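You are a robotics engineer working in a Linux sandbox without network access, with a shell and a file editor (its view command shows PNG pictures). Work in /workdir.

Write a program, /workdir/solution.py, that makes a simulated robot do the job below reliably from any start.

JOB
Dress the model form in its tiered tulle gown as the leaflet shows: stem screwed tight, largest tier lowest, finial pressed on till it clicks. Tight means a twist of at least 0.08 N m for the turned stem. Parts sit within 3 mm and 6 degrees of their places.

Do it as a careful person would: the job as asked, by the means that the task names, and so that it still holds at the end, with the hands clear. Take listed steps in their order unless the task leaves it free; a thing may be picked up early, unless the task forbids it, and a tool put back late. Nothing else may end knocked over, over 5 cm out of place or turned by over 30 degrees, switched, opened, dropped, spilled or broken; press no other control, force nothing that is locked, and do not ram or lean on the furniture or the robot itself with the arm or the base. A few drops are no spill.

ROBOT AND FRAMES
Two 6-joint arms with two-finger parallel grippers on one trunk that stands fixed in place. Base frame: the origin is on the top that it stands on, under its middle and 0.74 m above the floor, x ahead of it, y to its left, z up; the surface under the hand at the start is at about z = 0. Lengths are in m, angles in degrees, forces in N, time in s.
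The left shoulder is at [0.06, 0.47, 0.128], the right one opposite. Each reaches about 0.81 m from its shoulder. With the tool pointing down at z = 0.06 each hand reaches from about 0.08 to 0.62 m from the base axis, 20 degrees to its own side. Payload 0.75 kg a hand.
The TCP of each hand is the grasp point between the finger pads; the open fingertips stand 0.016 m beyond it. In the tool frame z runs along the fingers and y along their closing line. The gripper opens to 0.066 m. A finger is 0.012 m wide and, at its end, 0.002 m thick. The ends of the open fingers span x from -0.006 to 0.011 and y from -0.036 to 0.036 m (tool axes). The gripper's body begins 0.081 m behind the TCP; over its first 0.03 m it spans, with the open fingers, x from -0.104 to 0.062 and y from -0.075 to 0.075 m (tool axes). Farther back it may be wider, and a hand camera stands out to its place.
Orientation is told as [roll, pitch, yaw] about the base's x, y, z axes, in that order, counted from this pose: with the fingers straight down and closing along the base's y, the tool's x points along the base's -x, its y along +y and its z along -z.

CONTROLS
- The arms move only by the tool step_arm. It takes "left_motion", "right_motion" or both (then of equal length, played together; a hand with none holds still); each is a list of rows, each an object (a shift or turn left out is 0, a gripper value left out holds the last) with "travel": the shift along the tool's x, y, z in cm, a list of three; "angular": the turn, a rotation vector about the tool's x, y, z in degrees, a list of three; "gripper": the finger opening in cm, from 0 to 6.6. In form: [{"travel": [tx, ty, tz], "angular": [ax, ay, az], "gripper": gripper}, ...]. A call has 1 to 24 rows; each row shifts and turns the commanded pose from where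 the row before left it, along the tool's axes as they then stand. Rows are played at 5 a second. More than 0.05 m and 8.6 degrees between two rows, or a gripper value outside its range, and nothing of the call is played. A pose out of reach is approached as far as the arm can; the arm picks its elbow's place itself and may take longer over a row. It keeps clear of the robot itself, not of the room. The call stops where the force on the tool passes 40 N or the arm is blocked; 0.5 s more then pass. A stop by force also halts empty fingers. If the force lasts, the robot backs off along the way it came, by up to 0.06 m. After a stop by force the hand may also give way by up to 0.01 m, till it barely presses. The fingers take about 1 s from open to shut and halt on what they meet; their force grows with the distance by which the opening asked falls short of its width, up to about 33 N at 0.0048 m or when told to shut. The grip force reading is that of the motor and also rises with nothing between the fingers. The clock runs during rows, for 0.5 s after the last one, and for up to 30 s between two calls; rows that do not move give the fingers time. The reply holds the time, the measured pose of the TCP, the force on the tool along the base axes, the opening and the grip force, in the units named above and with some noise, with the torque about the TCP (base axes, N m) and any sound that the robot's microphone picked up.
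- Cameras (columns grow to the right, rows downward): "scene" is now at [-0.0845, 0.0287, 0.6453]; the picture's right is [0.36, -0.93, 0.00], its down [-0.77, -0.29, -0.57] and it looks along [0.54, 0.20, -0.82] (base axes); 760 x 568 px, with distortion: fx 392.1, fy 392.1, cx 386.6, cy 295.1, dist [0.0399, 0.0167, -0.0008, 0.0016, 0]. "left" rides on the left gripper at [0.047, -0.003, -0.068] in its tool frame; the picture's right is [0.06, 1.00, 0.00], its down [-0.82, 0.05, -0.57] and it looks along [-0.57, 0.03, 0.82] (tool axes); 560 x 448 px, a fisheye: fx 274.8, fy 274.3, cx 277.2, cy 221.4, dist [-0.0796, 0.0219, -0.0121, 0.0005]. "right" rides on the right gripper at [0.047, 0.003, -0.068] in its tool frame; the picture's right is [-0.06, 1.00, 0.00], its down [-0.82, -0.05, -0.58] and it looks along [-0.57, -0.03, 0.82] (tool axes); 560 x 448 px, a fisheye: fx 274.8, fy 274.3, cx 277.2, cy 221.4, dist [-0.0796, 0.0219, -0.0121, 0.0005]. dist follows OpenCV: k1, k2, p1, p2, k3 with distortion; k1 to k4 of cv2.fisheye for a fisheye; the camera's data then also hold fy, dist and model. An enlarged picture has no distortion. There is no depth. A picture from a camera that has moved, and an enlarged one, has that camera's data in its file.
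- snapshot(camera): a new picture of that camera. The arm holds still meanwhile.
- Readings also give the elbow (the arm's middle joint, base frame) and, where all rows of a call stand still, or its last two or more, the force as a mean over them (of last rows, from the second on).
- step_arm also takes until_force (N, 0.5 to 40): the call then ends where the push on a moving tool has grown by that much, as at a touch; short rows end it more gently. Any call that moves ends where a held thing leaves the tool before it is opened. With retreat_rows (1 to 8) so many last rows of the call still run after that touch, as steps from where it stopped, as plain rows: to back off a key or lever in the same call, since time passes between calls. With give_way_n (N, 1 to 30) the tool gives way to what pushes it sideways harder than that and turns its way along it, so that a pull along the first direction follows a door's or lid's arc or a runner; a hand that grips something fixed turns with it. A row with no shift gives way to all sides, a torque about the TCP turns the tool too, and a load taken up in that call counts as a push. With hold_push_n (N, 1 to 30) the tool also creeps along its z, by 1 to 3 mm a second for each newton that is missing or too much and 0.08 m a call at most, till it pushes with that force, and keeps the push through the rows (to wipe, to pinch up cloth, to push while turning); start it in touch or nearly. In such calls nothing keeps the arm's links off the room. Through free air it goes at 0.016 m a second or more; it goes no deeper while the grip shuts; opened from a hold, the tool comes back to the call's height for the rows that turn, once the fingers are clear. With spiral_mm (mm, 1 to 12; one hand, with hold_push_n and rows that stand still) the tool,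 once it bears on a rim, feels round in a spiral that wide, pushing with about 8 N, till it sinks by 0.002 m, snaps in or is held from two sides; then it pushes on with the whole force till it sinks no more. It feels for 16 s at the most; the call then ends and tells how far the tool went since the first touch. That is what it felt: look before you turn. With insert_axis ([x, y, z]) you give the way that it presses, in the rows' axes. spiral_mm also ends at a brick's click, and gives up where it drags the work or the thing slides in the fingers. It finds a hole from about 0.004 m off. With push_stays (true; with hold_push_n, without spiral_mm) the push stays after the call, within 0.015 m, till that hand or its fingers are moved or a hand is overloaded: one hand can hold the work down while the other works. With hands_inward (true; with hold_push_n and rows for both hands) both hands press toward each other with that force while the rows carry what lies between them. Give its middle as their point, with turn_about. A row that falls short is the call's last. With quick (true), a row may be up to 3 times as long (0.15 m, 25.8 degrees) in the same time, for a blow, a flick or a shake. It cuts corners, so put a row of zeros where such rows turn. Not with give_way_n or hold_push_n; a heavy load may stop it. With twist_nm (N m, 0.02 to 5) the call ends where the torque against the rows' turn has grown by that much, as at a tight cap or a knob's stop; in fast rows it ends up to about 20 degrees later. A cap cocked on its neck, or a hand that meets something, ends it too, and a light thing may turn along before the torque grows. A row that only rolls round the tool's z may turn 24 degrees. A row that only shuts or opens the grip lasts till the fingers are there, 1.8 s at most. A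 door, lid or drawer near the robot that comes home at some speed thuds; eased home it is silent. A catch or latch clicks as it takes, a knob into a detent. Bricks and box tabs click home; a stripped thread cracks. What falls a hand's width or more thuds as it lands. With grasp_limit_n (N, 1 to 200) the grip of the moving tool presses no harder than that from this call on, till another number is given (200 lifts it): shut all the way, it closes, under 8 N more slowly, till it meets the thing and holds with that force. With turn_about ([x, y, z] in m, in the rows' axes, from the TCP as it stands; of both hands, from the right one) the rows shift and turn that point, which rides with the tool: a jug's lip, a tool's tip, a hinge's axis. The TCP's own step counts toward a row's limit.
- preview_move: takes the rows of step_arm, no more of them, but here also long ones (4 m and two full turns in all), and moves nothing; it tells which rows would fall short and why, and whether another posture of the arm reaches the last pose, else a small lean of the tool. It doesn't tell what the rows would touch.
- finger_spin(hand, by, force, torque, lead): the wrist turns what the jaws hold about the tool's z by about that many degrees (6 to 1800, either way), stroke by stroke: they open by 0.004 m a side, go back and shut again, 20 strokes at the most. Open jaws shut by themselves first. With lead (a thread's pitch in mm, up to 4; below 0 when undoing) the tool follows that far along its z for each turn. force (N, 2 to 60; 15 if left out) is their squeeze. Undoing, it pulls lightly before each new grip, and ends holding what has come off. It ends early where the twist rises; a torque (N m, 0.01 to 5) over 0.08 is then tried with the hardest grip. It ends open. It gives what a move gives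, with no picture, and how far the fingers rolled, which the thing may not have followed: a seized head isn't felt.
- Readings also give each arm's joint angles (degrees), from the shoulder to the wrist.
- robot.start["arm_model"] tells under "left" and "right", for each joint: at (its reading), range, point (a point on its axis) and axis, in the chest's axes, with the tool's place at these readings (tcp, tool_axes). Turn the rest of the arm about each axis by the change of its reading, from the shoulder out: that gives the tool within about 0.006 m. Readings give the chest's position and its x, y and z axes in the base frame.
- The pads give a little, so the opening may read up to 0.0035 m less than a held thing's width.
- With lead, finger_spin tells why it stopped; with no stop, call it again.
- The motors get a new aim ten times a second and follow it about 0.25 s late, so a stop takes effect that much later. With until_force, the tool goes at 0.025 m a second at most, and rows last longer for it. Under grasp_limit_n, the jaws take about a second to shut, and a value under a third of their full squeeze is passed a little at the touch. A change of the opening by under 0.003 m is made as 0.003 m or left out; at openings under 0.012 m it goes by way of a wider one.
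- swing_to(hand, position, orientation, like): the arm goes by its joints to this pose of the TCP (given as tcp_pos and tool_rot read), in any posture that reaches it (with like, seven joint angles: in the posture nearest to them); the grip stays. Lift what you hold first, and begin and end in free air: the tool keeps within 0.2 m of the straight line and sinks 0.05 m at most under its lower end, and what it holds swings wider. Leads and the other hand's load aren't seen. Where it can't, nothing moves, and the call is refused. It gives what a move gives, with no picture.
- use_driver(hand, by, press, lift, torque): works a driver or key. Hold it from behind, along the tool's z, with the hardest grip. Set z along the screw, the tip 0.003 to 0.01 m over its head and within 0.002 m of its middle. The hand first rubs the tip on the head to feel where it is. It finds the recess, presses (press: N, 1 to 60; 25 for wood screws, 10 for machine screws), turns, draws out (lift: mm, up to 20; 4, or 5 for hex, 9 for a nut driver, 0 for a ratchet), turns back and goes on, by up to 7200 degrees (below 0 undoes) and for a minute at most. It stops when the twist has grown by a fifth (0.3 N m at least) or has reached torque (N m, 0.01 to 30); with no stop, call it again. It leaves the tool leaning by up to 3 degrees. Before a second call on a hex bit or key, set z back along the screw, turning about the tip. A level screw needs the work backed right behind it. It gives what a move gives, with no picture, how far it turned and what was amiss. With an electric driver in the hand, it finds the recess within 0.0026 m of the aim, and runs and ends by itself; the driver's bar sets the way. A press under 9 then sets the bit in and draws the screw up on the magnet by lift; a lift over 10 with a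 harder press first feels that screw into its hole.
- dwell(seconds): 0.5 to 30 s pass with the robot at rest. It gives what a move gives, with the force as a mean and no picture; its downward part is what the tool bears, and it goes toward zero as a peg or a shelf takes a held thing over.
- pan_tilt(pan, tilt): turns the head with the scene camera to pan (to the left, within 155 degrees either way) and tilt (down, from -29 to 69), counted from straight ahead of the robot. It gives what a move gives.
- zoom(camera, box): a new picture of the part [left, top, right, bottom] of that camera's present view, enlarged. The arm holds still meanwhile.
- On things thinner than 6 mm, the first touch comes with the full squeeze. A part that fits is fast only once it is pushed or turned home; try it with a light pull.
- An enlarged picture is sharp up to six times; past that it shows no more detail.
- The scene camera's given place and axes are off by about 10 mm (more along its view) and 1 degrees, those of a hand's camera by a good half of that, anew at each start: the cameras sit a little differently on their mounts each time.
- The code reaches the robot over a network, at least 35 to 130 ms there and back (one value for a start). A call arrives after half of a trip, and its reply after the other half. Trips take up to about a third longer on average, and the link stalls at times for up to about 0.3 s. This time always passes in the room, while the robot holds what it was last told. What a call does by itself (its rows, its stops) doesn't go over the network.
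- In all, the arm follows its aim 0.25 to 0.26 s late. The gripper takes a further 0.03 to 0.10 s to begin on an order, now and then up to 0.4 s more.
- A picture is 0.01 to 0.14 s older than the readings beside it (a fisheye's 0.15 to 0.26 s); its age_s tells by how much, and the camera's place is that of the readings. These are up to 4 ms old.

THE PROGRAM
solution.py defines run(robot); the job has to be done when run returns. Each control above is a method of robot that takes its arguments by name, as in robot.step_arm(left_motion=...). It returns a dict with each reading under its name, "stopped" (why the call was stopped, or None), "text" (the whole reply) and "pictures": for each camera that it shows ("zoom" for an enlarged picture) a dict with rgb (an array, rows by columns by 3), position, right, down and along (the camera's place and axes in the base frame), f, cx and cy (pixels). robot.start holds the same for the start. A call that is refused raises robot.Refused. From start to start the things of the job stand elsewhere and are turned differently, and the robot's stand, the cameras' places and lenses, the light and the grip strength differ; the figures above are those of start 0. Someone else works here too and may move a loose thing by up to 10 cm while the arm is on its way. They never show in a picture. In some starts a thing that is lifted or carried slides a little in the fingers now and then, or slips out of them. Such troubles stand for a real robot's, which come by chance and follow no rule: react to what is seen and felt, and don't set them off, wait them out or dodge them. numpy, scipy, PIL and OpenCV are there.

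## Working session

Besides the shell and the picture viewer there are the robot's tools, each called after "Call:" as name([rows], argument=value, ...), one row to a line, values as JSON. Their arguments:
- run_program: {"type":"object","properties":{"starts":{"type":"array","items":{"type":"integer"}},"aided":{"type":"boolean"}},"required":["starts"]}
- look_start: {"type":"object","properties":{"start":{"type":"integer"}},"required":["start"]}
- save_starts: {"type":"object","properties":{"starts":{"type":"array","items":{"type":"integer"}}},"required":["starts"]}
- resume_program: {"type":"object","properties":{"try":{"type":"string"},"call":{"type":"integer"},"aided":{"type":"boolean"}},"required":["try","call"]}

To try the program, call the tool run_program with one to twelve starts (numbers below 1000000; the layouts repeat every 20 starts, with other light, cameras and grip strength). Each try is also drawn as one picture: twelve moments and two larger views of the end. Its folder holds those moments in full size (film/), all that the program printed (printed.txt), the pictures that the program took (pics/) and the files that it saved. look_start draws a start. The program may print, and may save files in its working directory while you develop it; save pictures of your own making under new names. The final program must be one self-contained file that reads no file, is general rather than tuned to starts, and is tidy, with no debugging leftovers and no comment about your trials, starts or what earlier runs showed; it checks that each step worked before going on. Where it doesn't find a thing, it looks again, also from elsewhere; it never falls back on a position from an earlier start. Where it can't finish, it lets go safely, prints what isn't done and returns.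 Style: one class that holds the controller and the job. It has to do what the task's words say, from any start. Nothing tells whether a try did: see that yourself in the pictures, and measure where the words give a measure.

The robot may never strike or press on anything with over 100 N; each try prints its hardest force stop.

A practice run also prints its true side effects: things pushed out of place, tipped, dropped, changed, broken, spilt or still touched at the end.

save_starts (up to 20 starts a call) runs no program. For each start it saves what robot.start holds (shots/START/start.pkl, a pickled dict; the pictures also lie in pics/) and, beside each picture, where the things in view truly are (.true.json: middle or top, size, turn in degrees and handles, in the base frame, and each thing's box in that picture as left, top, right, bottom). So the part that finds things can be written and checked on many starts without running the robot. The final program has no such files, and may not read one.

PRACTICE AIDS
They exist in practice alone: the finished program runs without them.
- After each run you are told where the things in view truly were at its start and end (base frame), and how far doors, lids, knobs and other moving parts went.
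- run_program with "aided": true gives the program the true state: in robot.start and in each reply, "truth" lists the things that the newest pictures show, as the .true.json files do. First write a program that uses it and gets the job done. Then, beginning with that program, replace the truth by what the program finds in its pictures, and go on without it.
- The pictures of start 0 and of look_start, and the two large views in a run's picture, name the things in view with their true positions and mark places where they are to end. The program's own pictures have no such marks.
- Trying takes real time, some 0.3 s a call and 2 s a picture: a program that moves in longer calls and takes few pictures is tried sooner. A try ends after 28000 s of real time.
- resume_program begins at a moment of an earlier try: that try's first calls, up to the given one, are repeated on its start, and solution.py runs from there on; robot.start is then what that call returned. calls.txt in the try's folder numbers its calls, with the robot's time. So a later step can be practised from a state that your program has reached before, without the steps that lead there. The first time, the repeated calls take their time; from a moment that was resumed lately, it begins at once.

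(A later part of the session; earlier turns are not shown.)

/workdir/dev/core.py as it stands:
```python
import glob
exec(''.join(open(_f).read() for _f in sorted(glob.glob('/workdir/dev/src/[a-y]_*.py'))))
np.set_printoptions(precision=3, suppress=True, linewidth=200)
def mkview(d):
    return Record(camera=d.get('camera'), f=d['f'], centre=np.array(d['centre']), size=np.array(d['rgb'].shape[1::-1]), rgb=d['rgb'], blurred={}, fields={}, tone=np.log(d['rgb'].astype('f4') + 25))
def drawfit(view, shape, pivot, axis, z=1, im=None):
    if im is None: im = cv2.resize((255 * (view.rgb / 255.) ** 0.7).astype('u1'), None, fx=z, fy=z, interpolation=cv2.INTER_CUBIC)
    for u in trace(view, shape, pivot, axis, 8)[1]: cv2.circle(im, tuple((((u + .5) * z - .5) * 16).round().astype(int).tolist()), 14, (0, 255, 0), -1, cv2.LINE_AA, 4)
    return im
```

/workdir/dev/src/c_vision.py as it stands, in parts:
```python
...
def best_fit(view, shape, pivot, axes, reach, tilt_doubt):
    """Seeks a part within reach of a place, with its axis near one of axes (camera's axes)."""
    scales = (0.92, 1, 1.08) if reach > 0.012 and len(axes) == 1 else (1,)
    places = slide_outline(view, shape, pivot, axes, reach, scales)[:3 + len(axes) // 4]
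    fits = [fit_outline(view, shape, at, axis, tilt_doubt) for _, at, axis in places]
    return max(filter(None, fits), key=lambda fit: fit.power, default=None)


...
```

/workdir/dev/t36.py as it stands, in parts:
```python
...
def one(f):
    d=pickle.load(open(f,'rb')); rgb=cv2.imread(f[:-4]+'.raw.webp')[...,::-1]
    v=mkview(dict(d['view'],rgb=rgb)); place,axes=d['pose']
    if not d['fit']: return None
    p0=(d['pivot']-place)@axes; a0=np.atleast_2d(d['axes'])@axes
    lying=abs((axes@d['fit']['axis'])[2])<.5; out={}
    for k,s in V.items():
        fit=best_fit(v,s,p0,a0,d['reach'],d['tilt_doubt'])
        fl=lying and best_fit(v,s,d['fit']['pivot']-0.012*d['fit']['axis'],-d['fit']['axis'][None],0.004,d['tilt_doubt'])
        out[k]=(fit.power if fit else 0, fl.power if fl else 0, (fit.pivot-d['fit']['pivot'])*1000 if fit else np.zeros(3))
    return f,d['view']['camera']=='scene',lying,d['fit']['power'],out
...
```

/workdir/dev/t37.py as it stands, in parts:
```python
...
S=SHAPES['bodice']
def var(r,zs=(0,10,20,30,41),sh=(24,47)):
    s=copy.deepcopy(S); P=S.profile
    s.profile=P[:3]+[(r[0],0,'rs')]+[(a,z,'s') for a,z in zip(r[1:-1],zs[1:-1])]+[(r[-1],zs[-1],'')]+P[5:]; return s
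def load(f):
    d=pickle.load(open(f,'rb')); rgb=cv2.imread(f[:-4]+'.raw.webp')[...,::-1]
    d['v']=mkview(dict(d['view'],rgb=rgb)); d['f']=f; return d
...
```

View /workdir/view/m.png

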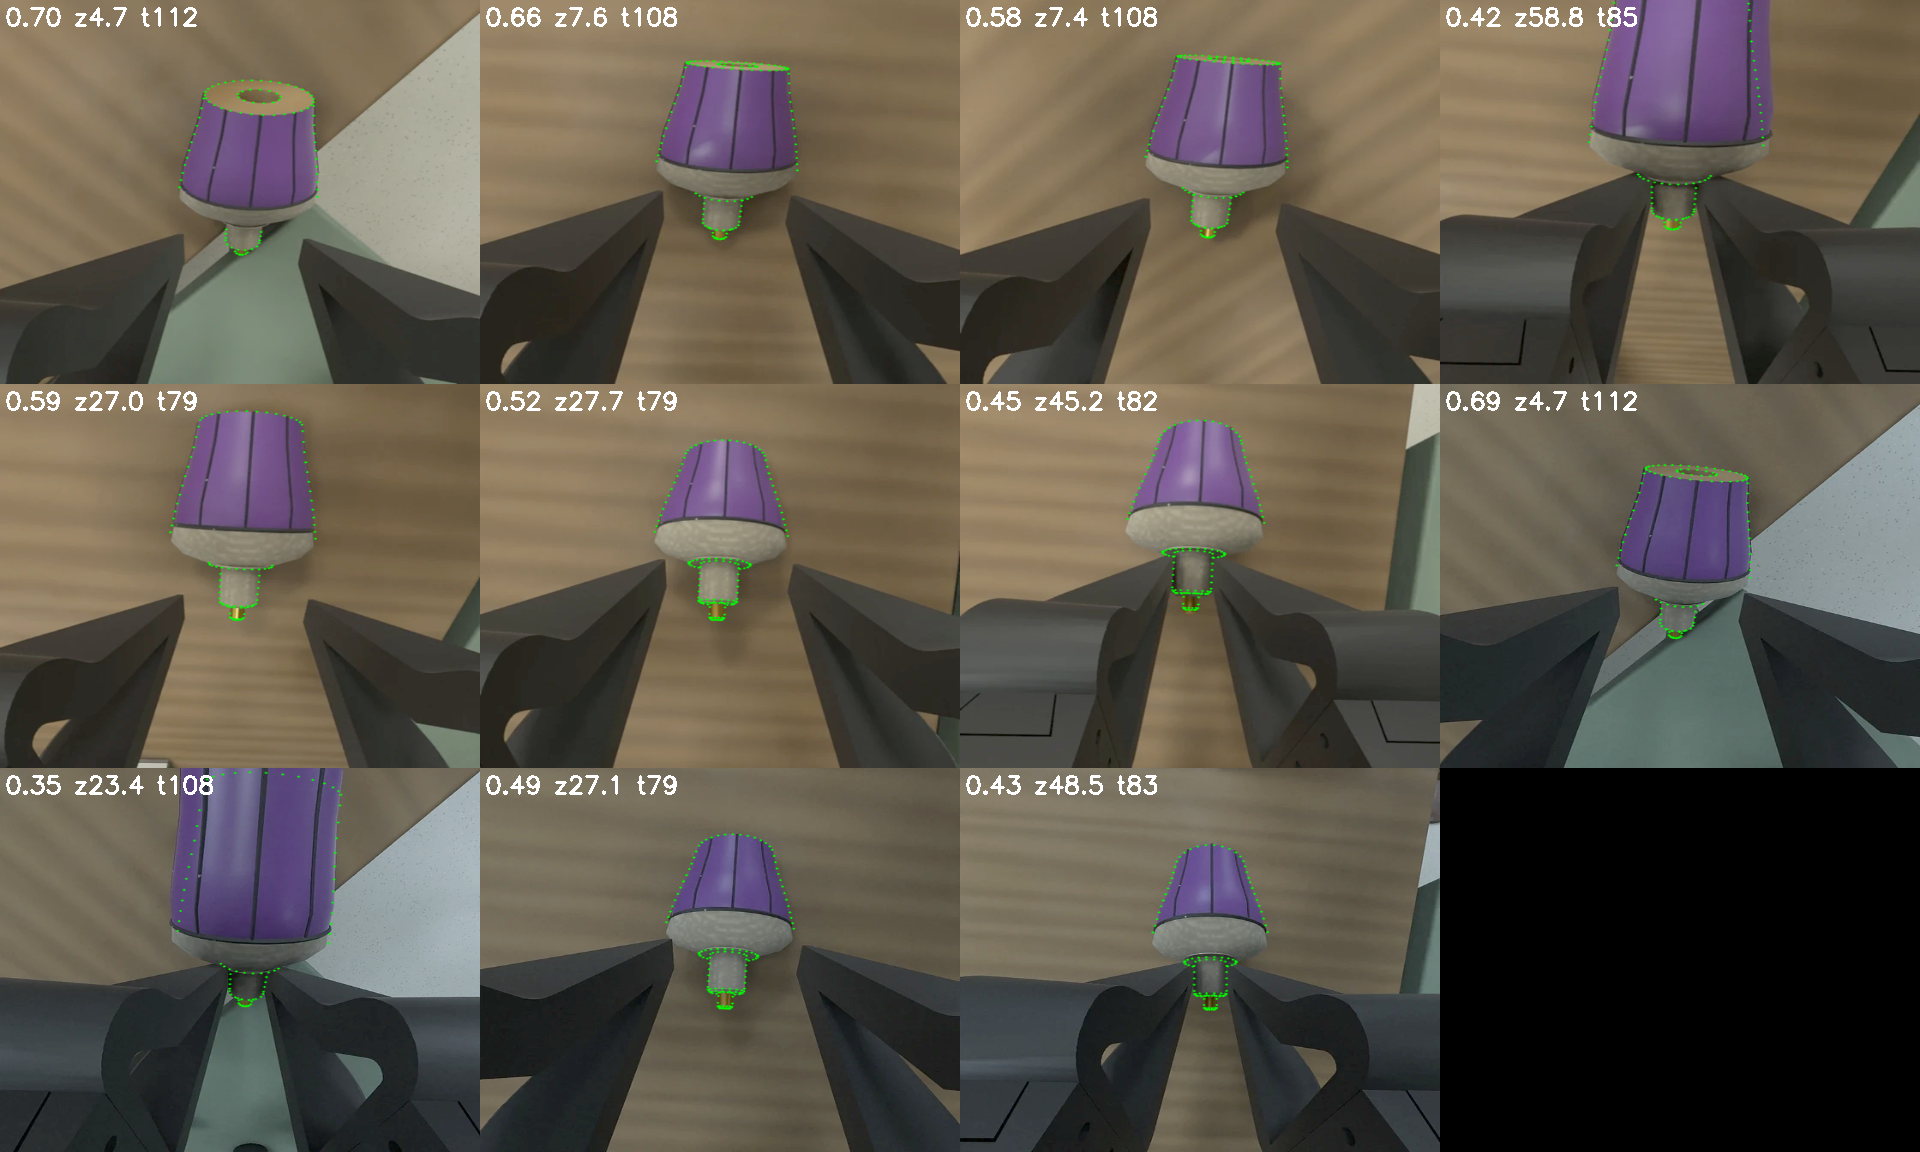

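```bash
cd /workdir/dev; cat > t38.py <<'EOF'
from t37 import *
s=var([16,18.2,21.1,23.8,26.2])
s=copy.deepcopy(S); s.profile=S.profile[:3]+[(15.8,0,'rs'),(26.2,41,'')]+S.profile[5:]
F=[f for f in pickle.load(open('/tmp/lyingb.pkl','rb')) if 'left' in f.split('/')[-1] and ('132' in f or '92' in f)]
ims=[]
for f in F:
    d=load(f); place,axes=d['pose']
    fit=best_fit(d['v'],s,(d['pivot']-place)@axes,np.atleast_2d(d['axes'])@axes,d['reach'],d['tilt_doubt'])
    im=cv2.resize(drawfit(d['v'],s,fit.pivot,fit.axis)[...,::-1],(320,256)); place,axes=d['pose']
    cv2.putText(im,f[-20:-16]+' r%d %.2f z%.1f t%.0f'%(d['reach']*1000,fit.power,1000*(place+axes@fit.pivot)[2],np.degrees(np.arccos((axes@fit.axis)[2]))),(5,20),0,0.6,(255,255,255),2); ims.append(im)
while len(ims)%6: ims.append(ims[0]*0)
cv2.imwrite('/workdir/view/m.png',np.vstack([np.hstack(ims[i:i+6]) for i in range(0,len(ims),6)]))
EOF
time python3 t38.py
```

```text
real	0m3.052s
user	0m2.432s
sys	0m0.212s
```

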